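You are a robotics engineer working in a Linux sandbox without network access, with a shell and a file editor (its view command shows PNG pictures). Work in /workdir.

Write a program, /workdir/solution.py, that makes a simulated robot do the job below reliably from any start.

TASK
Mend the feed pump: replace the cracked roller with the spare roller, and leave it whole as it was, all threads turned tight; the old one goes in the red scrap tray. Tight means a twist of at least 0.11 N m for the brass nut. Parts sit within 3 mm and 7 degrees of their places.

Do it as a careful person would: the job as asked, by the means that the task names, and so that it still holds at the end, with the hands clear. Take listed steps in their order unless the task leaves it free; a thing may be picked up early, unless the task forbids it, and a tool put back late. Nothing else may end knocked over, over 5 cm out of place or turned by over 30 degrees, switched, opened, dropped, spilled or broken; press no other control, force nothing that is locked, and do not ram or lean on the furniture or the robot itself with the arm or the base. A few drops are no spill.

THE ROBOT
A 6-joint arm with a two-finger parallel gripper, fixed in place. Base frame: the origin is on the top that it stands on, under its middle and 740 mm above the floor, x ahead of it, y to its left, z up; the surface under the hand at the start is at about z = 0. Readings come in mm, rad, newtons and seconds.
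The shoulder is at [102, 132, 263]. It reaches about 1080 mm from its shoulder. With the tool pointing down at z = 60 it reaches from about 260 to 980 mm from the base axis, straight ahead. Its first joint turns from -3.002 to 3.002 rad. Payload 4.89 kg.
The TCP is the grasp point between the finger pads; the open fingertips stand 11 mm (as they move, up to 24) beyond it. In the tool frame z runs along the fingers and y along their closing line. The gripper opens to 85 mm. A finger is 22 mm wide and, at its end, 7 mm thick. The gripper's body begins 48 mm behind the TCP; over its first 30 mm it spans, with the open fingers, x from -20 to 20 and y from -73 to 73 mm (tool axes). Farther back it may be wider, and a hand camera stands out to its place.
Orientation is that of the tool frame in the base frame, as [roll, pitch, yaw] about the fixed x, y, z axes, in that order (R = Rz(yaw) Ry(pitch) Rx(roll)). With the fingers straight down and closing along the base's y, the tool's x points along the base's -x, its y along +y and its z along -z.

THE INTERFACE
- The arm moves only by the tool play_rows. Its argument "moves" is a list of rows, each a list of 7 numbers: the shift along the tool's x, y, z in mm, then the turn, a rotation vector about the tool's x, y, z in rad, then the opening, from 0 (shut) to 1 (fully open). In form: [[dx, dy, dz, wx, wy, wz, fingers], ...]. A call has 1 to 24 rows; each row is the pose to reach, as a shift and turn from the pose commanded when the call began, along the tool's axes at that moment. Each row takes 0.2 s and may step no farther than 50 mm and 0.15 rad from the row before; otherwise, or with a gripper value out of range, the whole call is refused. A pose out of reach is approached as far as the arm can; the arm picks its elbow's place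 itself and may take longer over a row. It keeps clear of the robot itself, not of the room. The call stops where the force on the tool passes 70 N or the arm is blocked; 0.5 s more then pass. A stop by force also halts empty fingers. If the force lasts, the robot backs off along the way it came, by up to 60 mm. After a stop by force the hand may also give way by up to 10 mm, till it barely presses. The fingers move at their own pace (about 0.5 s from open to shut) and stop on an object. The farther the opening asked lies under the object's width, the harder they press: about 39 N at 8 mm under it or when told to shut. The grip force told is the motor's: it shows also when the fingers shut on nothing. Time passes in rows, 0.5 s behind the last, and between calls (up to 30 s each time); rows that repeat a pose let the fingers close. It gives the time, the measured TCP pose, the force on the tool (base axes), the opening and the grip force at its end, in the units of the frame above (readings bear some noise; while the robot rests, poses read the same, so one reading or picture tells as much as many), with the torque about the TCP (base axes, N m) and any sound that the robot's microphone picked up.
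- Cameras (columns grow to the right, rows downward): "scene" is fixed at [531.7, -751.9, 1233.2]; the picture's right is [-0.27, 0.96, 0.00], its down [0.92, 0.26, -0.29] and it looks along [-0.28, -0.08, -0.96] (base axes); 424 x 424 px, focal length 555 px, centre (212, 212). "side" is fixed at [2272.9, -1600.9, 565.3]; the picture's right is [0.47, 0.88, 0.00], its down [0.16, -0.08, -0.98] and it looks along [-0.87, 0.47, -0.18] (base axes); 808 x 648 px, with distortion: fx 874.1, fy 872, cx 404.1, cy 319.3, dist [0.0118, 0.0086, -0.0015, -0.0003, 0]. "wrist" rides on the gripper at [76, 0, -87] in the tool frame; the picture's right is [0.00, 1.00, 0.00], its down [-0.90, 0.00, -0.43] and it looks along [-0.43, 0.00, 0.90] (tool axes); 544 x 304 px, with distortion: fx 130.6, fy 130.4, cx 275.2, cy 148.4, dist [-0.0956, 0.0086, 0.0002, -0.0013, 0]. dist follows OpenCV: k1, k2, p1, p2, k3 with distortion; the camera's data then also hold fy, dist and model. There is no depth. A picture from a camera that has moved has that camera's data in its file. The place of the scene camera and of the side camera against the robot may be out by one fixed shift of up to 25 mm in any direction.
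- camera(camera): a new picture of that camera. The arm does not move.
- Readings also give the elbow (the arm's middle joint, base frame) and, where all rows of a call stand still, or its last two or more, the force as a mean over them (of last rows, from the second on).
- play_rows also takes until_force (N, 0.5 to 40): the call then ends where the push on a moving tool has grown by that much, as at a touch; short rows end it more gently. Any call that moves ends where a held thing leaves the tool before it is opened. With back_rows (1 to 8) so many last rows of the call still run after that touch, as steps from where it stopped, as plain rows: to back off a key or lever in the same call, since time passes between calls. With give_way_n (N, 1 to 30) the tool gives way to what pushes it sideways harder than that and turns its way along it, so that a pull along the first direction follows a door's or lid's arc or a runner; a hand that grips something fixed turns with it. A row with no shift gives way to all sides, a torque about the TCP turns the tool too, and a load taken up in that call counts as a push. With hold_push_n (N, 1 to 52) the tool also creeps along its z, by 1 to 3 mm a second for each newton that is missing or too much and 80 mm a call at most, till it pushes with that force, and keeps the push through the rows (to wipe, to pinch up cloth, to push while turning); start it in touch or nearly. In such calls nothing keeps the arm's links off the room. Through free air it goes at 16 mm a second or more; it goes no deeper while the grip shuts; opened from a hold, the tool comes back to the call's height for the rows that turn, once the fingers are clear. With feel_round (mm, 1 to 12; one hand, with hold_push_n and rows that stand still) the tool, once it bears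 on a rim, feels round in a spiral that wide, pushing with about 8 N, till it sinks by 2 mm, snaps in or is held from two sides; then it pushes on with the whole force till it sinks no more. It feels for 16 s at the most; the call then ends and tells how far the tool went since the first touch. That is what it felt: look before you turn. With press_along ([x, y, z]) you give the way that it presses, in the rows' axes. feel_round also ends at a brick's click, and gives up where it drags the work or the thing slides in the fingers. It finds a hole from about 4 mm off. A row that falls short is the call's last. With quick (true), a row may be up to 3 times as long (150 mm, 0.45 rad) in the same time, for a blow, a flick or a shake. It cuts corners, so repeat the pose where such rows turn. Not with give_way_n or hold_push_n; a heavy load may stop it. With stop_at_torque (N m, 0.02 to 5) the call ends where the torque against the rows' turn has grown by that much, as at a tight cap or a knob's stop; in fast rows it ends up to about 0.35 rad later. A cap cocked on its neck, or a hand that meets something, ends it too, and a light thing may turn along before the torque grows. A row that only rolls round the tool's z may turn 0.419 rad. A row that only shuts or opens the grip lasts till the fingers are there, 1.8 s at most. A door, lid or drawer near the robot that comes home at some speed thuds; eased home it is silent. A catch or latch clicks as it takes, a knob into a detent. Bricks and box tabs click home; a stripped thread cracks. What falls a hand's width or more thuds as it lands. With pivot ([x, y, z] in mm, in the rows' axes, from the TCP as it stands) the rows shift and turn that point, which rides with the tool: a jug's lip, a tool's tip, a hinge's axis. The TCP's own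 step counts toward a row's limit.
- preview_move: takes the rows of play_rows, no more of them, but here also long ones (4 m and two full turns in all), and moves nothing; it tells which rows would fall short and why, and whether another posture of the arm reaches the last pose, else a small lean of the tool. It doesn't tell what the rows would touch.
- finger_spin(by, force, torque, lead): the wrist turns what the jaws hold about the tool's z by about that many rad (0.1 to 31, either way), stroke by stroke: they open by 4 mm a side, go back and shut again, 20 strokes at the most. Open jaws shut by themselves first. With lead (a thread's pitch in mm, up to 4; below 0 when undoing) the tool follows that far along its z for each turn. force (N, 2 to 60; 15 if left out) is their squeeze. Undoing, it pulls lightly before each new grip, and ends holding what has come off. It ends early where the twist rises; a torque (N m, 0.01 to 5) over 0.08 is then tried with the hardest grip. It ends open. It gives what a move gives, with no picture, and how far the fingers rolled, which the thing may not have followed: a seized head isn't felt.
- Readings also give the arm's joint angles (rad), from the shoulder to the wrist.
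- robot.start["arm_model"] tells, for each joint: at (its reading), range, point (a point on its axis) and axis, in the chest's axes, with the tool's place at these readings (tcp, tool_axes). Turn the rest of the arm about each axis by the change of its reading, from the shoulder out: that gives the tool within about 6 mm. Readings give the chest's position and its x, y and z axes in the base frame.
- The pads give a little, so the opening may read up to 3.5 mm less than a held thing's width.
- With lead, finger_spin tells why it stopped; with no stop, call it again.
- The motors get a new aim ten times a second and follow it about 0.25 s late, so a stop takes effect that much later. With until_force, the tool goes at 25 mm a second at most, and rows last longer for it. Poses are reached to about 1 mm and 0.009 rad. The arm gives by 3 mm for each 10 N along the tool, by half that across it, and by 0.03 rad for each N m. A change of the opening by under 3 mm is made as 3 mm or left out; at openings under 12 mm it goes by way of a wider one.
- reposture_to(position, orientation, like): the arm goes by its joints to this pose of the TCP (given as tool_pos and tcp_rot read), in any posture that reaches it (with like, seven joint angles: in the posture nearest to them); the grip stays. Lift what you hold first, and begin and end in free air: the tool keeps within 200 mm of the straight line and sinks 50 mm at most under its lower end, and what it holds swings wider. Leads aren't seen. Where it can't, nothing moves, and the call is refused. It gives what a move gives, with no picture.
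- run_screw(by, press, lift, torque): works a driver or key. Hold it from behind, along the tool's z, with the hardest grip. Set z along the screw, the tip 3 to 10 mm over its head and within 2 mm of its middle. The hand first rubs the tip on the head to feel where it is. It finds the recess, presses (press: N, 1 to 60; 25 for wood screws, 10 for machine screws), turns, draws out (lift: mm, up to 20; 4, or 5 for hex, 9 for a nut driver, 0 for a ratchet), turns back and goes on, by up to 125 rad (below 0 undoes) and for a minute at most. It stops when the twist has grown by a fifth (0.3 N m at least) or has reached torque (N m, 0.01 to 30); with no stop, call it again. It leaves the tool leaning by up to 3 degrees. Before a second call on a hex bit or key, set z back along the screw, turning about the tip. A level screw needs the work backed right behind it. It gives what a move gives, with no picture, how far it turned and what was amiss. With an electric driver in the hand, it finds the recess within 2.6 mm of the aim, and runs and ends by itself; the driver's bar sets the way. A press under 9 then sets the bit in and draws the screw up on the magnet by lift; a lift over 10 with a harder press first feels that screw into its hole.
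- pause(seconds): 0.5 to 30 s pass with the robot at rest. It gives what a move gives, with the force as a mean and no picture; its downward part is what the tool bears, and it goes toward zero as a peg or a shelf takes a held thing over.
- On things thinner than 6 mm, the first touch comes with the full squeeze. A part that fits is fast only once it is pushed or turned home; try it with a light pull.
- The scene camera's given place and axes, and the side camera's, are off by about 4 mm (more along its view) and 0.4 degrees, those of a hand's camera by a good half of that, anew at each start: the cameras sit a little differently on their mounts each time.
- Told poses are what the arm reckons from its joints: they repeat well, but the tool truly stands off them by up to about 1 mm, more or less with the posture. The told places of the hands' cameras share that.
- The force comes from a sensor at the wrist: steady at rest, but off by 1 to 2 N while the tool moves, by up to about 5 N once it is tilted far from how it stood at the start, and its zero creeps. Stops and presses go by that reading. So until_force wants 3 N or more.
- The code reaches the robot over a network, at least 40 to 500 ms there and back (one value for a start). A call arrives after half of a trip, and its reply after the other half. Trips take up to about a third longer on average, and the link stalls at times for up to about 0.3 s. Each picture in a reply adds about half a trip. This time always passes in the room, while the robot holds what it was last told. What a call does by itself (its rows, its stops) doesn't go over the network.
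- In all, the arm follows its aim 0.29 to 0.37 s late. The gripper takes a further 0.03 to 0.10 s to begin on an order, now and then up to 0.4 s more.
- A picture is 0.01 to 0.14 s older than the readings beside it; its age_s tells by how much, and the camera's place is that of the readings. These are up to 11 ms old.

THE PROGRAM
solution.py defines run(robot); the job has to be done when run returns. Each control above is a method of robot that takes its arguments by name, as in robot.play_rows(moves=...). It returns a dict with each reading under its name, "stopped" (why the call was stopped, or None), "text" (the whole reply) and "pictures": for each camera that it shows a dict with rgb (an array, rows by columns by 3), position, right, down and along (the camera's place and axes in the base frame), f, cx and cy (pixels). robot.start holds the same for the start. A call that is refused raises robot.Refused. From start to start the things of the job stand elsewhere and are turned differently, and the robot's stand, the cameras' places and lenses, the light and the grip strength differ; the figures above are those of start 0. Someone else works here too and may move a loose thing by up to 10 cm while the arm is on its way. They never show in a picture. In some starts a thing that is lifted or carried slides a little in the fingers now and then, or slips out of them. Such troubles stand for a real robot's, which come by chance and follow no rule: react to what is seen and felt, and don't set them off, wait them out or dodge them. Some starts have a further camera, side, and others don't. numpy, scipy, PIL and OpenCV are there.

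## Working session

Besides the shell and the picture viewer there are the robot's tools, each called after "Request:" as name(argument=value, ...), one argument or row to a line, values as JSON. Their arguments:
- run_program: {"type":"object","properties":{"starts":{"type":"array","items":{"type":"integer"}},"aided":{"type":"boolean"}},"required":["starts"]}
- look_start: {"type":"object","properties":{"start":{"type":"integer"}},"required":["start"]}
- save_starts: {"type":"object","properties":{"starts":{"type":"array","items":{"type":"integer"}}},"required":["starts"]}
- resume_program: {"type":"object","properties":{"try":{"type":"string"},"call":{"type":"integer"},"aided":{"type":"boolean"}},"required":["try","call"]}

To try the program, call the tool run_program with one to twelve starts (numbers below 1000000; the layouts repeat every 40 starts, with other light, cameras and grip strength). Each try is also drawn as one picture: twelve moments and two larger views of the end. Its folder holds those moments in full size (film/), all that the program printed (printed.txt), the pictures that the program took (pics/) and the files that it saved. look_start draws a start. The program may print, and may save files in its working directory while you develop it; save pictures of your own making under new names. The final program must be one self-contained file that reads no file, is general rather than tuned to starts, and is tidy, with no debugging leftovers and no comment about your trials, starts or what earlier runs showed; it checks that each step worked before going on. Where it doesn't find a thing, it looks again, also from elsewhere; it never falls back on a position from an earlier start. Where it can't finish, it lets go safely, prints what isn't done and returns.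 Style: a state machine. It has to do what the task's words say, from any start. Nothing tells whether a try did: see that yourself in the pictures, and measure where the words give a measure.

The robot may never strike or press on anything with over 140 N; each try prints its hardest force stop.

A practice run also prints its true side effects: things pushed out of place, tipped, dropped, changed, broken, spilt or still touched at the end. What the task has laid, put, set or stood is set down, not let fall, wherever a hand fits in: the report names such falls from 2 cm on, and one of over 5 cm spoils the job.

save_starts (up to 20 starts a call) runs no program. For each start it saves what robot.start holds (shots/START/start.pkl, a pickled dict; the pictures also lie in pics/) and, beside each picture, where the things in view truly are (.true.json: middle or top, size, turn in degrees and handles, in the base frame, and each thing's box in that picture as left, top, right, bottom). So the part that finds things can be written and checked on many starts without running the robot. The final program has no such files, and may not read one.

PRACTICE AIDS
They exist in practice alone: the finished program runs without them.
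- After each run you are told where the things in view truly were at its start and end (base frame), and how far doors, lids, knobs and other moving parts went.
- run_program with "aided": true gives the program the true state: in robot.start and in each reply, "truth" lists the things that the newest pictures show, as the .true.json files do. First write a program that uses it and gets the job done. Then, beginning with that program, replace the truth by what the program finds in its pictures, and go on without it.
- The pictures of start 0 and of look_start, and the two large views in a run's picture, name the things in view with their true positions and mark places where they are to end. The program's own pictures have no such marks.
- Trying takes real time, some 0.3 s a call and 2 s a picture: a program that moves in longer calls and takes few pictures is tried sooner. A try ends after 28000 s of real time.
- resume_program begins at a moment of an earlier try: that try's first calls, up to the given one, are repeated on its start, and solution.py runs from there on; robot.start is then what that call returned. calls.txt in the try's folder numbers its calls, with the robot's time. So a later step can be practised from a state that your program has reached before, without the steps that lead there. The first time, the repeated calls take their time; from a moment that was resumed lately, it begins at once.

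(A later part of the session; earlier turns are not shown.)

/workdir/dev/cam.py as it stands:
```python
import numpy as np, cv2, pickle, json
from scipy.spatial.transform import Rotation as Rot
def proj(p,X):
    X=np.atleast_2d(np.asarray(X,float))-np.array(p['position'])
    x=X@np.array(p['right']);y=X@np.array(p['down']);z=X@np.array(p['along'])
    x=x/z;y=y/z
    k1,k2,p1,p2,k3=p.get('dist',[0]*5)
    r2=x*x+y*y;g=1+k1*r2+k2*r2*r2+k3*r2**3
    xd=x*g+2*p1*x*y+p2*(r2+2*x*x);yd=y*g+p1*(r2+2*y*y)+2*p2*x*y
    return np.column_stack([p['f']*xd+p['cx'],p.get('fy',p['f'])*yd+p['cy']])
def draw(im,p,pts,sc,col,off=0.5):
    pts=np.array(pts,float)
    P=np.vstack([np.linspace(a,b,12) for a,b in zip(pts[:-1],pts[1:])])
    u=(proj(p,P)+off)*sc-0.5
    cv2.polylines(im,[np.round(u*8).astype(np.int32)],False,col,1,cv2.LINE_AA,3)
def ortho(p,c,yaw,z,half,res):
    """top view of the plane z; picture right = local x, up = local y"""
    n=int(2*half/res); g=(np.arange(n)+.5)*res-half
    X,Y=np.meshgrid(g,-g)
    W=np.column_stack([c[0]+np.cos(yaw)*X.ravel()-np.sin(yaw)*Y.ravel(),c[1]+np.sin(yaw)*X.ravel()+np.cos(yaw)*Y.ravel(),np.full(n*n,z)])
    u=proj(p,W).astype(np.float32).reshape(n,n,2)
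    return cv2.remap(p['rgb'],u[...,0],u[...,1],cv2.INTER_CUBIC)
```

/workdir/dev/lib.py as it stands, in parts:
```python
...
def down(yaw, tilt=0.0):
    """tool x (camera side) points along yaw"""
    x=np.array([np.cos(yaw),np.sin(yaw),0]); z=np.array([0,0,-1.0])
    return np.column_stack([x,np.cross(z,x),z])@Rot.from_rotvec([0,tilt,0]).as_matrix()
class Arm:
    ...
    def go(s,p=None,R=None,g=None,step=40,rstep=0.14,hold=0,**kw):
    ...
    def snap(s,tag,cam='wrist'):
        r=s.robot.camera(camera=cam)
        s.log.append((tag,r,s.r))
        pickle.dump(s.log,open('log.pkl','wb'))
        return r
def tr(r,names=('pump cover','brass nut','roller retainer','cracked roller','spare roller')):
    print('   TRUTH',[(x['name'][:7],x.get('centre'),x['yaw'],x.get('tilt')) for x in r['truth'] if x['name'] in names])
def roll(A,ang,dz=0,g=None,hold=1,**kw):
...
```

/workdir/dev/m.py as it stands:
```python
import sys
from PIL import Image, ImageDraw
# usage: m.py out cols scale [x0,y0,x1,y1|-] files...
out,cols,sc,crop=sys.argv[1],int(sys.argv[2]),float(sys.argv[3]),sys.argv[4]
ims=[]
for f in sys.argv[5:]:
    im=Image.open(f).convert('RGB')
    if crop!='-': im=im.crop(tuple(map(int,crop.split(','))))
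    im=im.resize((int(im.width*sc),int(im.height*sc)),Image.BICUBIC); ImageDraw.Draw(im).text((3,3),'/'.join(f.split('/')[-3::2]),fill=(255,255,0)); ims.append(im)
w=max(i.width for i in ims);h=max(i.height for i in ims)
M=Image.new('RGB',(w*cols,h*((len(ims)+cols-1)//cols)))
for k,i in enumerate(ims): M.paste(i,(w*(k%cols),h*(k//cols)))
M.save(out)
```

```bash
cd /workdir; cut -c1-150 runs/006*/printed.txt | sed 's/stop None \[\]//'
```

```text
1 go t 136.2 p [115.3, -760.3, 132.4] rot [-3.14, 0.002, -2.259] F [-0.4, 0.0, 0.4] T [0.02, -0.09, 0.02] w 32.8 0.0 J7 -2.559 
2 go t 137.2 p [115.3, -760.3, 132.4] rot [-3.142, 0.002, -2.259] F [-0.8, 0.3, 0.4] T [-0.04, -0.15, 0.02] w 32.8 0.2 J7 -2.559 
3 go t 138.3 p [115.3, -760.3, 132.4] rot [-3.142, 0.002, -2.259] F [-0.6, 0.2, 0.2] T [-0.01, -0.11, 0.01] w 32.8 0.0 J7 -2.559 
4 go t 139.4 p [115.3, -760.2, 132.4] rot [-3.142, 0.002, -2.259] F [-0.5, 0.3, 0.1] T [-0.03, -0.1, 0.01] w 32.8 0.1 J7 -2.559 
5 go t 140.4 p [115.3, -760.3, 132.4] rot [-3.142, 0.002, -2.259] F [-0.3, 0.1, 0.1] T [0.0, -0.08, 0.02] w 32.8 0.0 J7 -2.559 
6 go t 141.5 p [115.3, -760.3, 132.4] rot [-3.142, 0.002, -2.259] F [-0.5, 0.4, 0.5] T [-0.04, -0.1, 0.02] w 32.8 0.0 J7 -2.559 
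7 go t 142.6 p [115.3, -760.3, 132.4] rot [-3.142, 0.002, -2.259] F [-0.5, 0.2, 0.1] T [-0.02, -0.1, 0.02] w 32.8 0.1 J7 -2.559 
8 go t 144.0 p [115.3, -760.3, 132.4] rot [-3.142, 0.002, -2.259] F [-0.2, 0.3, 0.1] T [-0.04, -0.07, 0.02] w 32.8 0.0 J7 -2.559 
9 go t 145.5 p [114.8, -759.3, 132.7] rot [-3.142, 0.002, -2.259] F [-0.7, 0.0, 0.6] T [0.02, -0.14, 0.01] w 32.8 0.0 J7 -2.559 
10 go t 147.0 p [115.3, -760.1, 132.5] rot [-3.142, 0.002, -2.259] F [-0.9, 0.2, 0.2] T [-0.01, -0.15, 0.0] w 32.8 0.0 J7 -2.559 
11 roll t 150.9 p [115.2, -760.3, 132.5] rot [-3.138, -0.002, -1.333] F [-0.7, 0.0, 0.5] T [-0.01, -0.12, 0.01] w 32.8 0.0 J7 2.798 
12 go t 152.1 p [115.4, -760.2, 132.6] rot [-3.138, -0.002, -1.331] F [-0.3, 0.3, 0.8] T [-0.01, -0.16, 0.02] w 21.5 44.3 J7 2.798 
13 roll t 156.0 p [115.1, -760.2, 133.3] rot [-3.14, 0.0, -2.014] F [-0.3, 0.0, 0.5] T [0.01, -0.08, 0.01] w 21.5 43.5 J7 -2.803 
14 go t 157.5 p [115.1, -760.2, 133.3] rot [-3.14, 0.0, -2.014] F [-0.3, -1.0, -8.4] T [-0.02, -0.04, 0.01] w 21.5 43.5 J7 -2.803 
mean [-0.34, -1.33, -6.89]
   TRUTH [('spare r', [248.0, -780.0, 10.0], -24.0, 0), ('roller ', [115.0, -766.0, 95.0], 0.0, 0), ('brass n', [115.0, -760.0, 114.0], -136.0, 0), ('
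15 go t 158.6 p [115.1, -760.2, 133.3] rot [-3.14, 0.0, -2.014] F [-0.1, 1.2, 0.2] T [0.04, -0.04, 0.0] w 21.5 43.8 J7 -2.803 
16 go t 159.8 p [115.1, -760.2, 133.4] rot [-3.14, 0.0, -2.016] F [-0.3, 0.1, 0.3] T [0.0, -0.05, 0.0] w 31.5 0.0 J7 -2.801 
17 roll t 163.7 p [114.9, -760.4, 133.7] rot [-3.14, -0.002, -1.334] F [0.1, 0.2, 0.6] T [-0.03, -0.01, 0.0] w 31.5 0.1 J7 2.8 
18 go t 165.0 p [115.2, -760.3, 133.8] rot [-3.14, -0.002, -1.332] F [1.5, 0.5, 0.3] T [-0.02, -0.04, 0.0] w 22.0 43.9 J7 2.798 
19 roll t 168.8 p [115.5, -760.4, 134.8] rot [-3.138, -0.003, -2.012] F [0.0, -0.2, 0.6] T [0.03, -0.07, 0.01] w 22.0 43.9 J7 -2.805 
20 go t 170.3 p [115.5, -760.4, 134.8] rot [-3.138, -0.003, -2.014] F [-0.3, -0.6, -5.0] T [0.0, -0.07, 0.02] w 22.0 43.5 J7 -2.803 
mean [-0.16, -0.8, -4.17]
   TRUTH [('spare r', [248.0, -780.0, 10.0], -24.0, 0), ('roller ', [115.0, -766.0, 95.0], 0.0, 0), ('brass n', [115.0, -760.0, 115.0], -175.0, 0), ('
21 go t 171.4 p [115.5, -760.4, 134.8] rot [-3.138, -0.003, -2.014] F [-0.4, 0.8, 0.6] T [0.05, -0.09, 0.02] w 22.0 43.9 J7 -2.803 
22 go t 172.8 p [115.5, -760.4, 134.8] rot [-3.138, -0.003, -2.014] F [-0.4, 0.1, 0.2] T [0.01, -0.09, 0.0] w 30.8 0.1 J7 -2.803 
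23 roll t 176.6 p [115.2, -760.4, 134.6] rot [-3.14, 0.0, -1.341] F [-0.3, 0.0, 0.5] T [-0.02, -0.07, 0.0] w 30.8 0.0 J7 2.806 
24 go t 177.9 p [115.6, -760.3, 134.7] rot [-3.138, -0.002, -1.339] F [1.6, 0.0, 1.0] T [0.03, -0.11, 0.02] w 21.5 43.9 J7 2.805 
25 roll t 181.8 p [115.3, -760.2, 135.9] rot [-3.14, -0.002, -2.021] F [-0.1, -0.3, 0.7] T [0.01, -0.03, 0.01] w 21.5 44.2 J7 -2.796 
26 go t 183.2 p [115.3, -760.2, 135.9] rot [-3.138, -0.002, -2.021] F [-0.3, -0.5, -5.8] T [-0.07, -0.09, 0.01] w 21.5 43.9 J7 -2.796 
mean [-0.24, -0.75, -4.49]
   TRUTH [('spare r', [248.0, -780.0, 10.0], -24.0, 0), ('roller ', [115.0, -766.0, 95.0], 0.0, 0), ('brass n', [115.0, -760.0, 115.0], 144.0, 0), ('p
27 go t 184.3 p [115.3, -760.2, 135.9] rot [-3.138, -0.002, -2.021] F [-0.3, 1.2, 0.5] T [-0.07, -0.12, 0.01] w 21.5 43.5 J7 -2.796 
28 go t 185.6 p [115.3, -760.2, 135.9] rot [-3.138, -0.002, -2.021] F [-0.3, 0.3, 0.3] T [-0.06, -0.05, -0.01] w 31.2 0.0 J7 -2.796 
29 roll t 189.4 p [115.1, -760.3, 135.7] rot [-3.14, 0.0, -1.332] F [-0.5, 0.1, 0.3] T [0.0, -0.1, 0.01] w 31.5 0.1 J7 2.798 
30 go t 190.7 p [115.4, -760.3, 135.9] rot [-3.14, 0.0, -1.33] F [0.6, 0.6, 1.1] T [0.01, -0.11, -0.01] w 21.5 43.7 J7 2.796 
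31 roll t 194.6 p [115.4, -760.3, 136.3] rot [-3.138, -0.002, -2.019] F [-0.2, -0.1, 0.3] T [0.02, -0.02, -0.01] w 21.5 43.7 J7 -2.798 
32 go t 196.0 p [115.5, -760.2, 138.4] rot [-3.14, -0.002, -2.021] F [-0.5, 0.4, 0.0] T [-0.06, -0.06, 0.0] w 21.5 43.3 J7 -2.796 
mean [-0.43, 0.25, 0.05]
   TRUTH [('spare r', [248.0, -780.0, 10.0], -24.0, 0), ('roller ', [115.0, -766.0, 95.0], 0.0, 0), ('brass n', [115.0, -760.0, 118.0], 105.0, 0), ('p
```

```bash
cd /workdir; tail -2 runs/006*/calls.txt; cat > dev/e3.py <<'E'
def run(robot):
    A=Arm(robot)
    c=np.array([115,-760,0.]); yaw=0
    W=lambda x,y,z: c+Rot.from_euler('z',yaw).apply([x,y,z])
    R0=down(yaw+np.pi/2)
    A.go(W(0,0,150)); roll(A,-0.1-A.r['joint angles'][-1]); A.go(W(0,0,150),R0); A.snap('nut held')
    A.go(W(0,-140,150)); A.go(W(0,-140,33)); A.go(W(0,-140,20),step=2,until_force=3); A.snap('nut down')
    A.go(g=40/85); A.go(W(0,-140,60)); tr(A.snap('nut left'))
    A.go(W(0,-140,130)); A.go(W(0,-76,120)); A.snap('top no nut')
    A.go(W(0,-76,140)); A.go(W(0,0,140),g=32/85); A.go(W(0,0,124))
    A.go(W(0,0,110),step=2,until_force=3); z=A.r['tool_pos'][2]; 
    A.go(W(0,0,z+2.5)); A.go(g=0); A.snap('ret held')
    A.go(W(0,0,z+6),hold=2); A.go(W(0,0,160)); tr(A.snap('ret up'))
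    A.go(W(80,-140,160)); A.go(W(80,-140,z-87+9)); A.go(W(80,-140,20),step=2,until_force=3); A.snap('ret down')
    A.go(g=40/85); A.go(W(80,-140,60)); tr(A.snap('ret left'))
    A.go(W(80,-200,40)); A.snap('ret top')
    A.go(W(80,-140,130)); A.go(W(0,-76,120)); A.snap('top no ret')
    A.go(W(0,-76,140)); A.go(W(0,-24,140),g=30/85); A.snap('roller'); A.go(W(0,-24,110))
    A.go(W(0,-24,97),step=3,until_force=3); A.go(g=0); A.snap('roller held')
    A.go(W(0,-24,102),hold=2); A.go(W(0,-24,145)); tr(A.snap('roller up'))
    A.go(W(270,-20,145)); A.go(W(270,-20,45)); A.go(W(270,-20,25),step=2,until_force=3); A.snap('roller down')
    A.go(g=30/85); A.go(W(270,-20,145)); tr(A.snap('tray'))
    A.go(W(0,-85,145)); A.go(W(0,-95,100)); A.snap('top no roller')
    A.go(W(0,-85,145)); A.go(W(0,-23,145)); A.snap('pin'); A.snap('sc','scene')
E
cat dev/lib.py dev/e3.py > solution.py
```

```text
65 196.0 s play_rows
66 196.3 s camera
```

Request:
resume_program(
  try="006_start19",
  call=65,
  aided=true,
)

```text
start 19: the program ran to its end; ended at 268 s after 60 calls; force stops 1, the hardest at 75 N; side effects: none; picture: runs/007_start19/film.png
truly, at the start (base frame, mm): spare roller middle [248.0, -780.0, 10.0], turned -24.0 degrees; pump roller middle [135.0, -749.0, 77.0], turned 0.0 degrees; pump roller middle [95.0, -749.0, 77.0], turned 0.0 degrees; roller retainer middle [115.0, -766.0, 95.0], turned 0.0 degrees; brass nut middle [115.0, -760.0, 110.0], turned 0.0 degrees; pump cover middle [115.0, -760.0, 98.0], turned 0.0 degrees; cracked roller middle [115.0, -783.0, 77.0], turned 0.0 degrees; red scrap tray inside top [385.0, -765.0, 4.0], turned 0.0 degrees; fermenter leaflet middle [280.0, -564.0, 133.0], turned 180.0 degrees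; head plate middle [415.0, -345.0, 16.0], turned 180.0 degrees; thumb nut middle [347.0, -200.0, 8.0], turned 180.0 degrees; fermenter vessel middle [105.0, -300.0, 68.0], turned -180.0 degrees; rotor leaflet middle [646.0, -620.0, 133.0], turned 90.0 degrees; impeller middle [165.0, -172.0, 9.0], turned 180.0 degrees
truly, at the end (base frame, mm): spare roller middle [248.0, -780.0, 10.0], turned -24.0 degrees; pump roller middle [137.0, -764.0, 77.0], turned -11.0 degrees; pump roller middle [98.0, -762.0, 77.0], turned -7.0 degrees; roller retainer middle [194.0, -906.0, 8.0], turned 0.0 degrees; brass nut middle [196.0, -899.0, 23.0], turned 105.0 degrees; pump cover middle [-26.0, -860.0, 43.0], turned 0.0 degrees; cracked roller middle [115.0, -797.0, 77.0], turned 0.0 degrees; red scrap tray inside top [396.0, -765.0, 4.0], turned 0.0 degrees; feed pump middle [116.0, -780.0, 57.0], turned -4.0 degrees; scrap tray middle [396.0, -765.0, 11.0], turned 0.0 degrees; fermenter leaflet middle [324.0, -556.0, 133.0], turned -179.0 degrees; pump leaflet middle [-180.0, -626.0, 133.0], turned 0.0 degrees; air sparger middle [-24.0, -415.0, 71.0], turned 180.0 degrees; acidity probe middle [-71.0, -414.0, 61.0], turned 180.0 degrees; oxygen probe middle [-119.0, -414.0, 61.0], turned 180.0 degrees
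 now lies on the row's line, as far along as the tool got []
31 go t 245.1 p [114.7, -739.8, 118.1] rot [-3.141, 0.0, 1.579] F [-0.2, 0.1, 1.1] T [0.0, -0.05, 0.01] w 0.0 35.6 J7 -0.115 stop None []
32 go t 246.8 p [115.6, -759.4, 112.7] rot [-3.14, -0.012, 1.581] F [-0.3, 0.1, 0.3] T [-0.02, -0.05, 0.0] w 0.0 35.0 J7 -0.113 stop stopped in row 3: the force on the tool passed its limit at 75 N (the readings are from after the stop); the commanded pose is now the measured one []
33 go t 248.1 p [114.6, -780.5, 142.6] rot [-3.14, -0.024, 1.581] F [-0.5, 9.0, -1.0] T [0.22, 0.0, 0.0] w 0.0 35.4 J7 -0.11 stop None []
   TRUTH [('spare r', [248.0, -780.0, 10.0], -24.0, 0), ('roller ', [194.0, -906.0, 8.0], 0.0, 0), ('brass n', [196.0, -899.0, 23.0], 105.0, 0), ('pump co', [-26.0, -860.0, 43.0], 0.0, 0), ('cracked', [115.0, -811.0, 82.0], -4.0, 10)]
34 go t 250.8 p [385.3, -780.3, 145.1] rot [-3.138, -0.012, 1.58] F [-0.9, -0.5, 0.9] T [0.05, -0.15, -0.01] w 0.0 35.7 J7 0.227 stop None []
35 go t 252.3 p [384.8, -780.6, 45.5] rot [-3.14, -0.012, 1.581] F [-1.0, 0.4, 0.9] T [-0.04, -0.13, 0.0] w 0.0 35.4 J7 0.225 stop None []
36 go t 255.3 p [384.7, -780.7, 28.0] rot [-3.14, -0.012, 1.581] F [-0.9, 0.0, 1.8] T [0.02, -0.13, 0.0] w 0.0 35.3 J7 0.225 stop stopped in row 10: the force on the tool changed by as much as was asked; the commanded pose now lies on the row's line, as far along as the tool got []
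37 go t 257.0 p [384.7, -780.6, 28.0] rot [-3.14, -0.012, 1.581] F [-0.5, 0.1, 0.9] T [-0.03, -0.08, -0.02] w 30.0 0.2 J7 0.225 stop None []
38 go t 258.4 p [385.2, -779.9, 145.4] rot [-3.14, -0.012, 1.581] F [-0.3, 0.5, 0.3] T [-0.07, -0.06, -0.01] w 30.0 0.0 J7 0.225 stop None []
   TRUTH [('spare r', [248.0, -780.0, 10.0], -24.0, 0), ('roller ', [194.0, -906.0, 8.0], 0.0, 0), ('brass n', [196.0, -899.0, 23.0], 105.0, 0), ('pump co', [-26.0, -860.0, 43.0], 0.0, 0), ('cracked', [115.0, -797.0, 77.0], 0.0, 0)]
39 go t 262.0 p [116.4, -844.0, 145.6] rot [-3.14, -0.012, 1.581] F [-0.1, 0.3, -0.3] T [-0.05, -0.03, 0.0] w 30.0 0.1 J7 -0.101 stop None []
40 go t 264.1 p [114.9, -854.0, 100.2] rot [-3.14, -0.012, 1.581] F [-0.3, 0.5, 0.7] T [-0.09, -0.07, 0.02] w 30.0 0.1 J7 -0.101 stop None []
41 go t 265.8 p [115.0, -844.0, 145.1] rot [-3.14, -0.012, 1.581] F [0.0, -0.6, 0.2] T [0.1, -0.02, -0.01] w 30.0 0.0 J7 -0.103 stop None []
42 go t 267.1 p [114.5, -781.9, 145.2] rot [-3.14, -0.009, 1.58] F [0.5, -0.2, 0.8] T [0.0, 0.03, -0.01] w 30.0 0.1 J7 -0.112 stop None []
```

```bash
cd /workdir; cut -c1-125 runs/007*/printed.txt | sed 's/stop None \[\]//'; P=runs/007_start19/pics;python3 dev/m.py /tmp/a.png 5 2 185,20,365,220 $(ls $P/*wrist.png | tail -17)
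```

```text
1 go t 197.7 p [114.6, -759.4, 150.2] rot [-3.138, -0.003, -2.021] F [-0.3, 0.2, 0.3] T [-0.01, -0.07, -0.04] w 21.5 0.0 J7 -
2 roll t 200.1 p [114.9, -759.8, 150.0] rot [-3.136, 0.0, 1.569] F [-0.4, 0.3, 0.6] T [-0.07, -0.07, -0.02] w 21.5 0.0 J7 -0.
3 go t 201.4 p [114.9, -759.8, 150.0] rot [-3.138, 0.0, 1.571] F [-0.7, 0.4, 0.7] T [-0.07, -0.11, -0.02] w 21.5 0.0 J7 -0.10
4 go t 203.6 p [115.6, -899.9, 149.8] rot [-3.141, -0.002, 1.58] F [-0.5, 0.7, 0.8] T [-0.12, -0.06, 0.0] w 21.2 0.1 J7 -0.09
5 go t 205.1 p [115.2, -899.7, 32.7] rot [-3.141, 0.0, 1.58] F [-0.8, 0.2, 0.4] T [-0.03, -0.12, 0.01] w 21.2 0.0 J7 -0.096 s
6 go t 207.3 p [115.5, -899.7, 24.5] rot [-3.141, 0.0, 1.58] F [-0.3, -0.2, 0.7] T [0.02, -0.04, 0.02] w 21.5 0.1 J7 -0.096 s
7 go t 209.0 p [115.5, -899.7, 24.4] rot [-3.141, 0.0, 1.58] F [-0.4, -0.1, 0.5] T [0.02, -0.06, 0.02] w 40.5 0.1 J7 -0.096 s
8 go t 210.1 p [114.6, -900.2, 59.4] rot [-3.141, 0.0, 1.58] F [-0.8, 0.0, -0.1] T [0.01, -0.12, -0.01] w 40.5 0.1 J7 -0.096 
   TRUTH [('spare r', [248.0, -780.0, 10.0], -24.0, 0), ('roller ', [115.0, -766.0, 95.0], 0.0, 0), ('brass n', [115.0, -760.
9 go t 211.8 p [114.9, -900.6, 130.0] rot [-3.141, 0.002, 1.579] F [-0.1, 0.3, 0.7] T [-0.04, -0.04, 0.0] w 40.5 0.0 J7 -0.09
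10 go t 213.3 p [115.0, -835.6, 119.9] rot [-3.141, 0.0, 1.579] F [-0.5, -0.1, 0.0] T [0.03, -0.11, 0.0] w 40.5 0.1 J7 -0.103
11 go t 214.8 p [115.0, -835.3, 139.8] rot [-3.141, 0.0, 1.579] F [-0.4, 0.2, 0.7] T [-0.04, -0.06, -0.02] w 40.5 0.0 J7 -0.1
12 go t 216.1 p [115.5, -760.1, 139.9] rot [-3.141, 0.004, 1.579] F [-0.5, 0.0, 0.6] T [0.0, -0.09, -0.01] w 32.5 0.1 J7 -0.1
13 go t 217.1 p [115.5, -760.3, 124.2] rot [-3.141, 0.0, 1.579] F [-0.1, 0.4, 1.3] T [-0.05, -0.05, -0.01] w 32.5 0.1 J7 -0.1
14 go t 218.9 p [115.2, -760.2, 118.0] rot [-3.141, 0.0, 1.579] F [-0.2, 0.2, 1.4] T [0.01, -0.03, -0.01] w 32.5 0.1 J7 -0.11
15 go t 220.0 p [115.3, -760.1, 120.0] rot [-3.141, 0.0, 1.579] F [-0.1, 0.3, 0.8] T [-0.03, -0.03, -0.01] w 32.5 0.0 J7 -0.1
16 go t 221.3 p [115.3, -760.1, 120.3] rot [-3.141, 0.0, 1.579] F [-0.5, 0.2, 1.4] T [-0.02, -0.08, -0.01] w 22.0 43.8 J7 -0.
17 go t 223.2 p [115.4, -759.9, 123.9] rot [-3.141, 0.0, 1.579] F [-0.3, -0.2, -0.5] T [0.03, -0.07, -0.01] w 22.0 44.4 J7 -0
18 go t 224.2 p [115.1, -760.1, 159.7] rot [-3.141, 0.0, 1.579] F [-0.7, -0.1, 0.3] T [0.01, -0.13, -0.01] w 22.0 43.9 J7 -0.
   TRUTH [('spare r', [248.0, -780.0, 10.0], -24.0, 0), ('roller ', [115.0, -765.0, 135.0], 0.0, 0), ('brass n', [115.0, -759
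19 go t 226.5 p [194.6, -899.7, 159.0] rot [-3.141, 0.0, 1.579] F [-0.5, 0.3, 0.1] T [-0.04, -0.06, -0.02] w 22.0 43.6 J7 -0.
20 go t 227.9 p [194.8, -899.9, 39.6] rot [-3.141, 0.0, 1.579] F [-0.2, 0.0, 0.3] T [0.01, -0.02, 0.01] w 22.0 44.0 J7 -0.007
21 go t 229.9 p [195.1, -899.9, 33.2] rot [-3.141, 0.0, 1.579] F [-0.5, 0.1, 1.0] T [-0.04, -0.09, 0.0] w 22.0 43.6 J7 -0.007
22 go t 231.6 p [195.2, -899.9, 33.2] rot [-3.141, 0.0, 1.579] F [-0.3, 0.4, 0.9] T [-0.07, -0.07, 0.01] w 39.5 0.1 J7 -0.007
23 go t 232.7 p [194.3, -900.1, 59.9] rot [-3.141, 0.0, 1.579] F [-0.1, -0.1, 0.3] T [0.0, -0.03, -0.03] w 39.5 0.1 J7 -0.007
   TRUTH [('spare r', [248.0, -780.0, 10.0], -24.0, 0), ('roller ', [194.0, -906.0, 8.0], 0.0, 0), ('brass n', [196.0, -899.0
24 go t 234.3 p [194.7, -916.5, 53.8] rot [-3.141, 0.002, 1.579] F [-0.5, 0.8, 0.5] T [-0.11, -0.09, -0.02] w 39.5 0.0 J7 -0.
25 go t 236.2 p [194.7, -855.7, 143.7] rot [-3.141, 0.002, 1.579] F [-0.5, -0.2, 0.7] T [0.04, -0.11, 0.01] w 39.5 0.0 J7 -0.
26 go t 237.7 p [114.4, -791.6, 134.0] rot [3.14, 0.004, 1.579] F [0.1, -0.4, 0.6] T [0.07, -0.02, -0.01] w 39.5 0.2 J7 -0.11
27 go t 239.2 p [114.9, -791.7, 154.0] rot [-3.141, 0.0, 1.579] F [-0.6, 0.3, 0.1] T [-0.05, -0.12, -0.01] w 39.5 0.1 J7 -0.1
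28 go t 240.6 p [115.3, -740.0, 153.9] rot [-3.141, 0.004, 1.578] F [-0.5, -0.3, 0.2] T [0.03, -0.08, -0.03] w 29.5 0.0 J7 -0
29 go t 242.0 p [114.6, -740.0, 123.9] rot [-3.141, 0.0, 1.579] F [-0.1, 0.1, 0.8] T [-0.02, -0.05, 0.0] w 29.5 0.1 J7 -0.115
30 go t 243.8 p [114.6, -739.8, 118.1] rot [-3.141, 0.0, 1.579] F [-0.5, 0.4, 1.4] T [-0.03, -0.07, 0.01] w 29.5 0.1 J7 -0.11
31 go t 245.1 p [114.7, -739.8, 118.1] rot [-3.141, 0.0, 1.579] F [-0.2, 0.1, 1.1] T [0.0, -0.05, 0.01] w 0.0 35.6 J7 -0.115 
32 go t 246.8 p [115.6, -759.4, 112.7] rot [-3.14, -0.012, 1.581] F [-0.3, 0.1, 0.3] T [-0.02, -0.05, 0.0] w 0.0 35.0 J7 -0.1
33 go t 248.1 p [114.6, -780.5, 142.6] rot [-3.14, -0.024, 1.581] F [-0.5, 9.0, -1.0] T [0.22, 0.0, 0.0] w 0.0 35.4 J7 -0.11 
   TRUTH [('spare r', [248.0, -780.0, 10.0], -24.0, 0), ('roller ', [194.0, -906.0, 8.0], 0.0, 0), ('brass n', [196.0, -899.0
34 go t 250.8 p [385.3, -780.3, 145.1] rot [-3.138, -0.012, 1.58] F [-0.9, -0.5, 0.9] T [0.05, -0.15, -0.01] w 0.0 35.7 J7 0.
35 go t 252.3 p [384.8, -780.6, 45.5] rot [-3.14, -0.012, 1.581] F [-1.0, 0.4, 0.9] T [-0.04, -0.13, 0.0] w 0.0 35.4 J7 0.225
36 go t 255.3 p [384.7, -780.7, 28.0] rot [-3.14, -0.012, 1.581] F [-0.9, 0.0, 1.8] T [0.02, -0.13, 0.0] w 0.0 35.3 J7 0.225 
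37 go t 257.0 p [384.7, -780.6, 28.0] rot [-3.14, -0.012, 1.581] F [-0.5, 0.1, 0.9] T [-0.03, -0.08, -0.02] w 30.0 0.2 J7 0.2
38 go t 258.4 p [385.2, -779.9, 145.4] rot [-3.14, -0.012, 1.581] F [-0.3, 0.5, 0.3] T [-0.07, -0.06, -0.01] w 30.0 0.0 J7 0.
   TRUTH [('spare r', [248.0, -780.0, 10.0], -24.0, 0), ('roller ', [194.0, -906.0, 8.0], 0.0, 0), ('brass n', [196.0, -899.0
39 go t 262.0 p [116.4, -844.0, 145.6] rot [-3.14, -0.012, 1.581] F [-0.1, 0.3, -0.3] T [-0.05, -0.03, 0.0] w 30.0 0.1 J7 -0.
40 go t 264.1 p [114.9, -854.0, 100.2] rot [-3.14, -0.012, 1.581] F [-0.3, 0.5, 0.7] T [-0.09, -0.07, 0.02] w 30.0 0.1 J7 -0.
41 go t 265.8 p [115.0, -844.0, 145.1] rot [-3.14, -0.012, 1.581] F [0.0, -0.6, 0.2] T [0.1, -0.02, -0.01] w 30.0 0.0 J7 -0.1
42 go t 267.1 p [114.5, -781.9, 145.2] rot [-3.14, -0.009, 1.58] F [0.5, -0.2, 0.8] T [0.0, 0.03, -0.01] w 30.0 0.1 J7 -0.112
```

View /tmp/a.png

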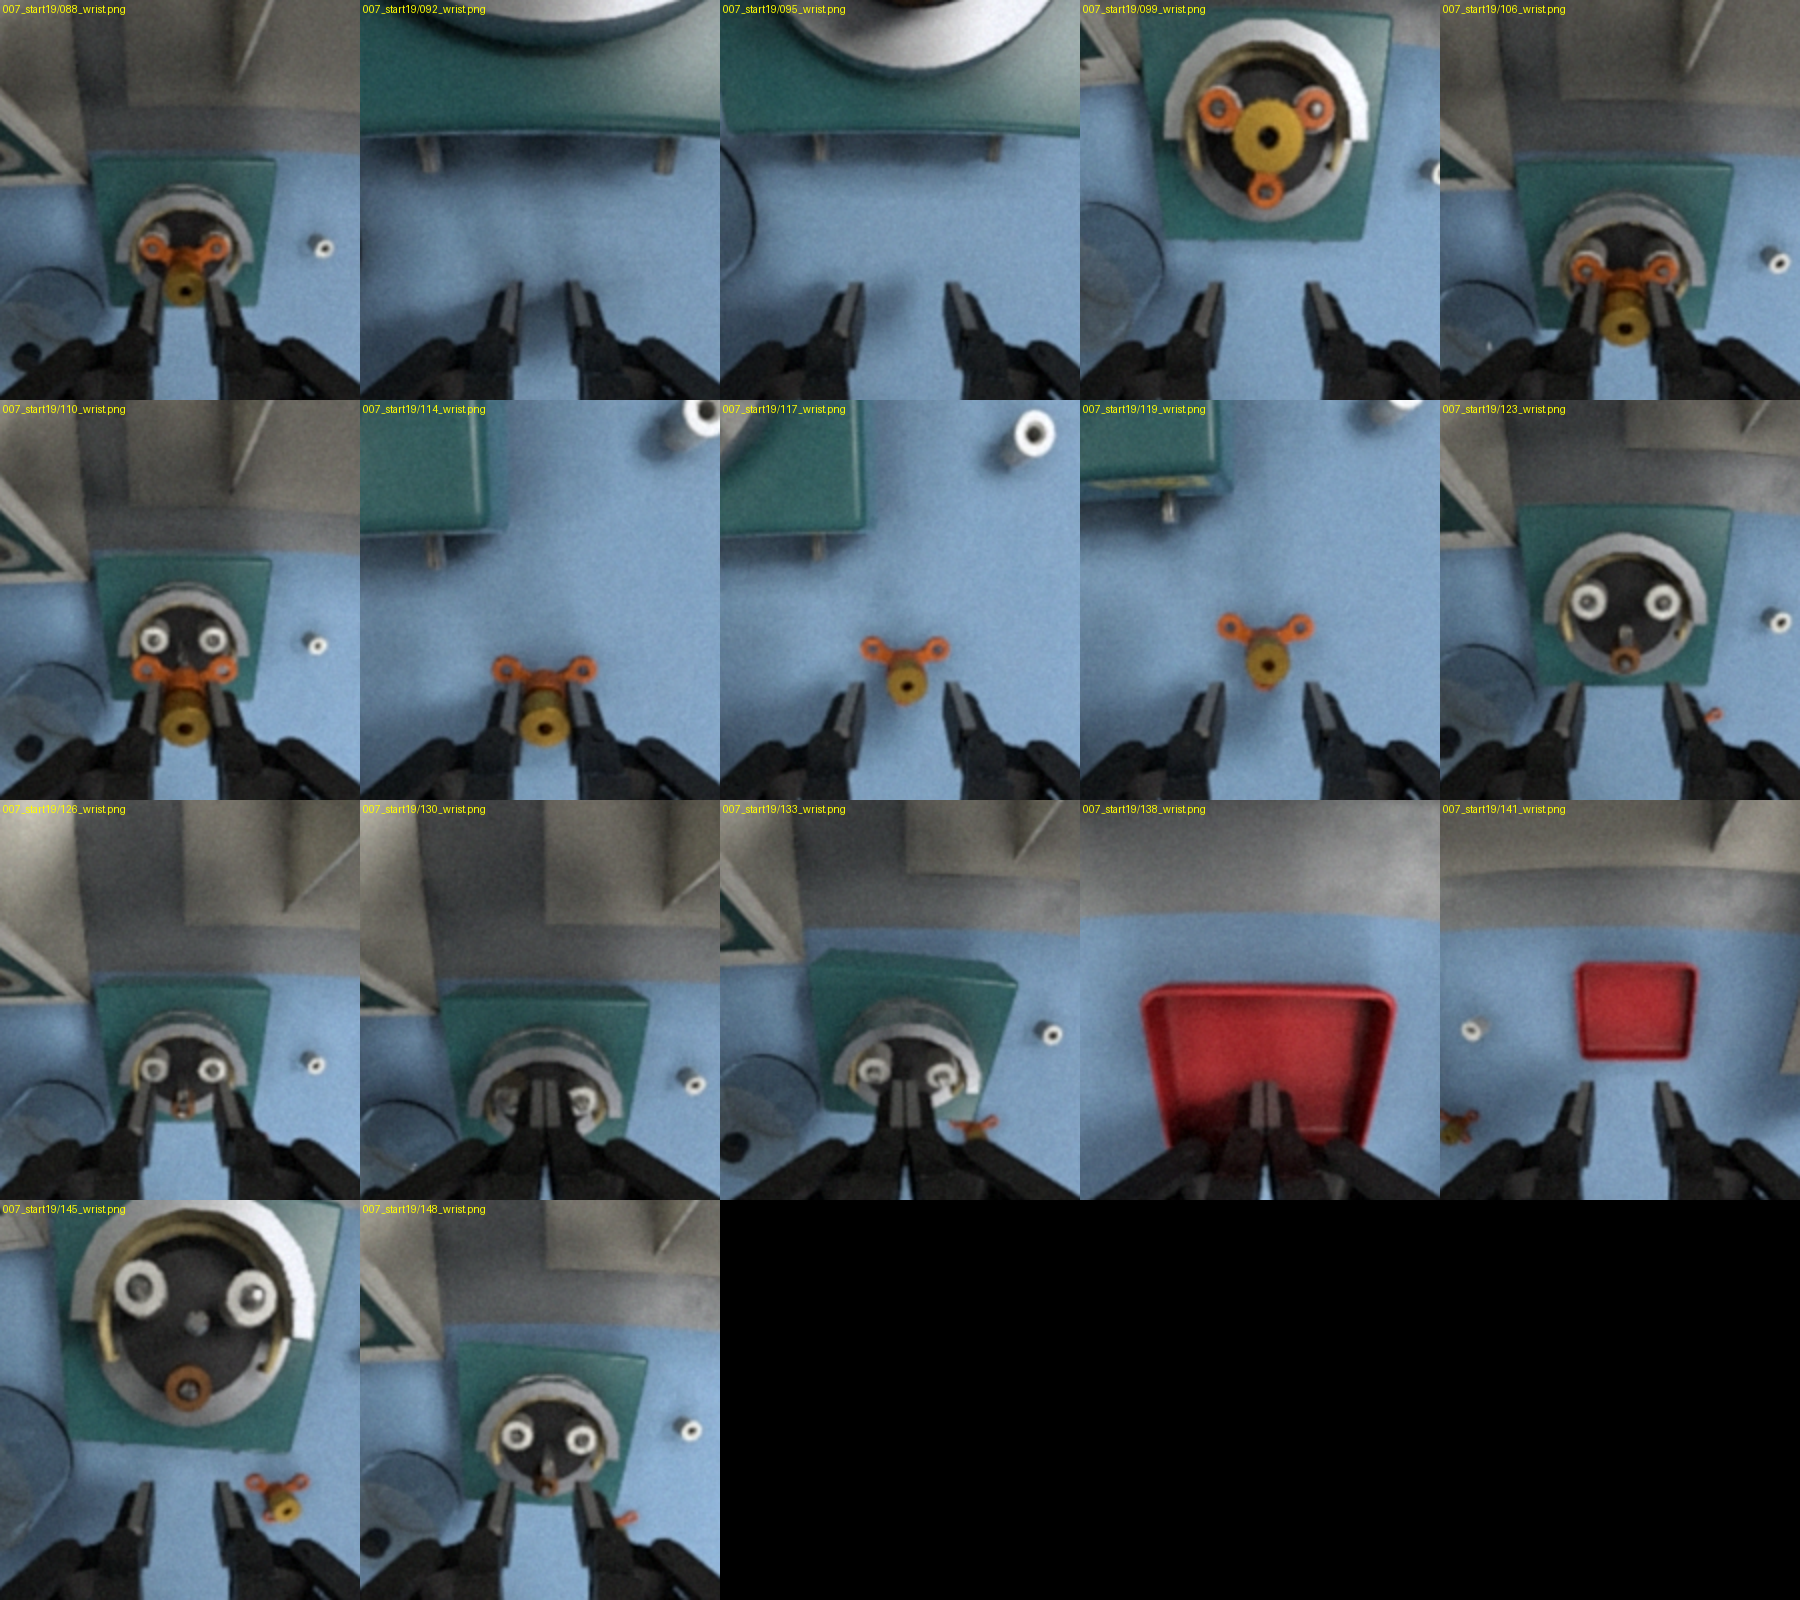

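```bash
cd /workdir; cat > /tmp/o.py <<'E'
import sys;sys.path.insert(0,'dev')
from cam import *
L=[]
for d in ('003','004','007'):
    for t,r,q in pickle.load(open(f'runs/{d}_start19/log.pkl','rb')):
        T={x['name']:x for x in r['truth']}
        print(d,t,q['time_s'],T['red scrap tray inside']['top'],[(n[:4],T[n]['centre'][:2]) for n in T if 'leaflet' in n])
for s in range(40):
    d=pickle.load(open(f'shots/{s}/start.pkl','rb')); print(d['arm_model']['point'][0],d['pictures']['wrist']['cx'],end=' ')
E
python3 /tmp/o.py;  python3 dev/m.py /tmp/a.png 4 1 - runs/003_start19/pics/000_scene.png runs/003_start19/pics/009_scene.png runs/007_start19/pics/*scene.png
```

```text
003 high 4.7 [385.0, -765.0, 4.0] [('ferm', [280.0, -564.0])]
003 mid 6.5 [385.0, -765.0, 4.0] [('ferm', [280.0, -564.0]), ('pump', [-180.0, -626.0])]
003 low 8.2 [385.0, -765.0, 4.0] [('ferm', [280.0, -564.0]), ('pump', [-180.0, -626.0])]
003 sc 8.2 [385.0, -765.0, 4.0] [('ferm', [280.0, -564.0]), ('pump', [-180.0, -626.0])]
003 sd 8.2 [385.0, -765.0, 4.0] [('ferm', [280.0, -564.0]), ('pump', [-180.0, -626.0])]
003 x+ 12.8 [385.0, -765.0, 4.0] [('ferm', [280.0, -564.0]), ('pump', [-180.0, -626.0])]
003 sc 12.8 [385.0, -765.0, 4.0] [('ferm', [280.0, -564.0]), ('pump', [-180.0, -626.0])]
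003 sd 12.8 [385.0, -765.0, 4.0] [('ferm', [280.0, -564.0]), ('pump', [-180.0, -626.0])]
003 x+0 15.0 [385.0, -765.0, 4.0] [('ferm', [280.0, -564.0]), ('pump', [-180.0, -626.0])]
003 x+top 16.8 [385.0, -765.0, 4.0] [('pump', [-180.0, -626.0]), ('ferm', [280.0, -564.0])]
004 knob 6.3 [385.0, -765.0, 4.0] [('ferm', [280.0, -564.0]), ('pump', [-180.0, -626.0])]
004 knob2 9.0 [385.0, -765.0, 4.0] [('ferm', [280.0, -564.0]), ('pump', [-180.0, -626.0])]
004 knob held 11.1 [385.0, -765.0, 4.0] [('ferm', [280.0, -564.0]), ('pump', [-180.0, -626.0])]
004 cover up 18.0 [385.0, -765.0, 4.0] [('ferm', [280.0, -564.0]), ('pump', [-180.0, -626.0])]
004 cover low 23.3 [385.0, -765.0, 4.0] [('pump', [-180.0, -626.0]), ('ferm', [280.0, -564.0])]
004 cover down 29.1 [385.0, -765.0, 4.0] [('pump', [-180.0, -626.0]), ('ferm', [280.0, -564.0])]
004 top 32.8 [385.0, -765.0, 4.0] [('ferm', [280.0, -564.0]), ('pump', [-180.0, -626.0])]
004 top low 34.5 [385.0, -765.0, 4.0] [('ferm', [280.0, -564.0]), ('pump', [-180.0, -626.0])]
004 nut 37.3 [385.0, -765.0, 4.0] [('ferm', [280.0, -564.0]), ('pump', [-180.0, -626.0])]
004 nut2 39.8 [385.0, -765.0, 4.0] [('ferm', [280.0, -564.0]), ('pump', [-180.0, -626.0])]
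004 nut held 42.1 [385.0, -765.0, 4.0] [('ferm', [280.0, -564.0]), ('pump', [-180.0, -626.0])]
004 spun 72.0 [385.0, -765.0, 4.0] [('ferm', [280.0, -564.0]), ('pump', [-180.0, -626.0])]
007 nut held 201.4 [385.0, -765.0, 4.0] [('ferm', [280.0, -564.0]), ('pump', [-180.0, -626.0])]
007 nut down 207.3 [385.0, -765.0, 4.0] [('ferm', [280.0, -564.0]), ('pump', [-180.0, -626.0])]
007 nut left 210.1 [385.0, -765.0, 4.0] [('ferm', [280.0, -564.0]), ('pump', [-180.0, -626.0])]
007 top no nut 213.3 [385.0, -765.0, 4.0] [('ferm', [280.0, -564.0]), ('pump', [-180.0, -626.0])]
007 ret held 221.3 [385.0, -765.0, 4.0] [('ferm', [280.0, -564.0]), ('pump', [-180.0, -626.0])]
007 ret up 224.2 [385.0, -765.0, 4.0] [('ferm', [280.0, -564.0]), ('pump', [-180.0, -626.0])]
007 ret down 229.9 [385.0, -765.0, 4.0] [('ferm', [280.0, -564.0])]
007 ret left 232.7 [385.0, -765.0, 4.0] [('ferm', [280.0, -564.0])]
007 ret top 234.3 [385.0, -765.0, 4.0] [('ferm', [324.0, -556.0])]
007 top no ret 237.7 [385.0, -765.0, 4.0] [('ferm', [324.0, -556.0]), ('pump', [-180.0, -626.0])]
007 roller 240.6 [385.0, -765.0, 4.0] [('ferm', [324.0, -556.0]), ('pump', [-180.0, -626.0])]
007 roller held 245.1 [385.0, -765.0, 4.0] [('ferm', [324.0, -556.0]), ('pump', [-180.0, -626.0])]
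007 roller up 248.1 [385.0, -765.0, 4.0] [('ferm', [324.0, -556.0]), ('pump', [-180.0, -626.0])]
007 roller down 255.3 [385.0, -765.0, 4.0] [('ferm', [324.0, -556.0]), ('roto', [646.0, -620.0])]
007 tray 258.4 [396.0, -765.0, 4.0] [('ferm', [324.0, -556.0]), ('roto', [646.0, -620.0])]
007 top no roller 264.1 [396.0, -765.0, 4.0] [('pump', [-180.0, -626.0]), ('ferm', [324.0, -556.0])]
007 pin 267.1 [396.0, -765.0, 4.0] [('ferm', [324.0, -556.0]), ('pump', [-180.0, -626.0])]
007 sc 267.1 [396.0, -765.0, 4.0] [('ferm', [324.0, -556.0]), ('pump', [-180.0, -626.0])]
[60.0, 0.0, 0.0] 275.2 [60.0, 0.0, 0.0] 275.2 [60.0, 0.0, 0.0] 275.2 [60.0, 0.0, 0.0] 275.2 [60.0, 0.0, 0.0] 275.2 [60.0, 0.0, 0.0] 275.2 [60.0, 0.0, 0.0] 275.2 [60.0, 0.0, 0.0] 275.2 [60.0, 0.0, 0.0] 275.2 [60.0, 0.0, 0.0] 275.2 [60.0, 0.0, 0.0] 275.2 [60.0, 0.0, 0.0] 275.2 [60.0, 0.0, 0.0] 275.2 [60.0, 0.0, 0.0] 275.2 [60.0, 0.0, 0.0] 275.2 [60.0, 0.0, 0.0] 275.2 [60.0, 0.0, 0.0] 275.2 [60.0, 0.0, 0.0] 275.2 [60.0, 0.0, 0.0] 275.2 [60.0, 0.0, 0.0] 275.2 [60.0, 0.0, 0.0] 275.2 [60.0, 0.0, 0.0] 275.2 [60.0, 0.0, 0.0] 275.2 [60.0, 0.0, 0.0] 275.2 [60.0, 0.0, 0.0] 275.2 [60.0, 0.0, 0.0] 275.2 [60.0, 0.0, 0.0] 275.2 [60.0, 0.0, 0.0] 275.2 [60.0, 0.0, 0.0] 275.2 [60.0, 0.0, 0.0] 275.2 [60.0, 0.0, 0.0] 275.2 [60.0, 0.0, 0.0] 275.2 [60.0, 0.0, 0.0] 275.2 [60.0, 0.0, 0.0] 275.2 [60.0, 0.0, 0.0] 275.2 [60.0, 0.0, 0.0] 275.2 [60.0, 0.0, 0.0] 275.2 [60.0, 0.0, 0.0] 275.2 [60.0, 0.0, 0.0] 275.2 [60.0, 0.0, 0.0] 275.2 
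```

View /tmp/a.png

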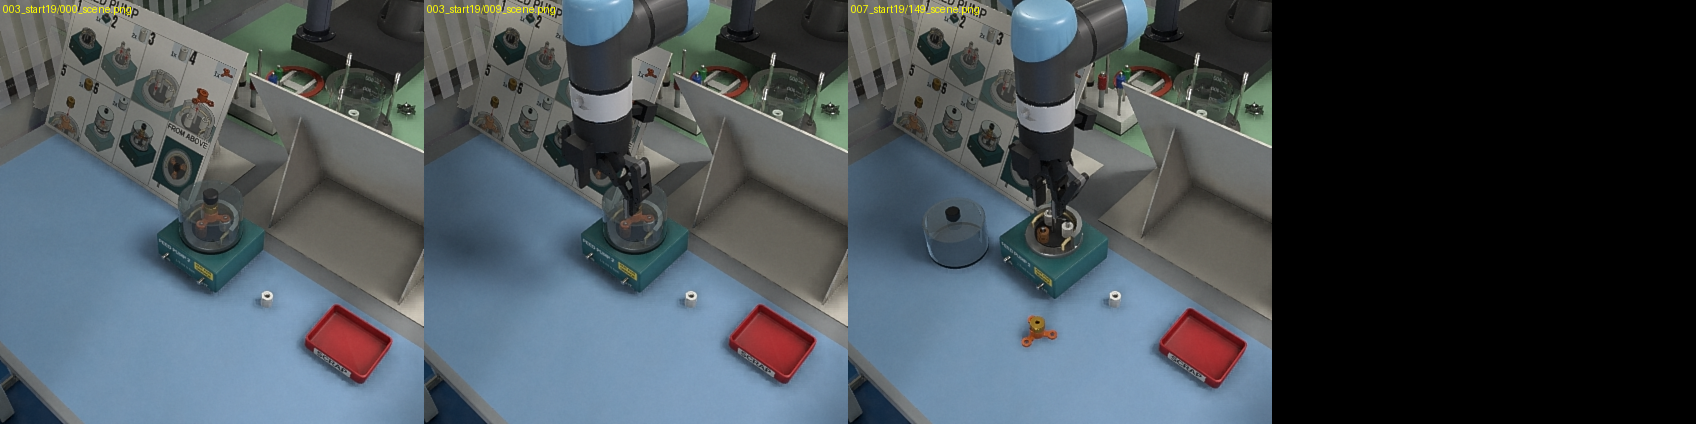

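```bash
cd /workdir; cat > /tmp/o.py <<'E'
import sys;sys.path.insert(0,'dev')
from cam import *
L={}
for d in ('003','004','007'):
    for t,r,q in pickle.load(open(f'runs/{d}_start19/log.pkl','rb')): L[d+t]=r['pictures'].get('wrist')
ims=[]
def grid(im,half,res,step):
    n=im.shape[0]
    for v in np.arange(-half//step*step,half+1,step):
        k=int((v+half)/res); col=(255,0,255) if v==0 else (0,255,0)
        for j in np.arange(-half//step*step,half+1,step): cv2.circle(im,(k,int((j+half)/res)),1,col,-1)
    return im
for k,c,z,h in (('004top low',(115,-760),117,20),('004top low',(115,-760),92,40),('007top no roller',(116,-774),87,40),('003x+top',(115,-760),141,20),('004top',(115,-760),53,80),('007ret left',(248,-780),20,20)):
    ims.append(grid(ortho(L[k],c,0,z,h,h/300),h,h/300,5 if h<50 else 10))
cv2.imwrite('/tmp/a.png',np.vstack([np.hstack(ims[:3]),np.hstack(ims[3:])])[...,::-1])
E
python3 /tmp/o.py
```

```text
(no output)
```

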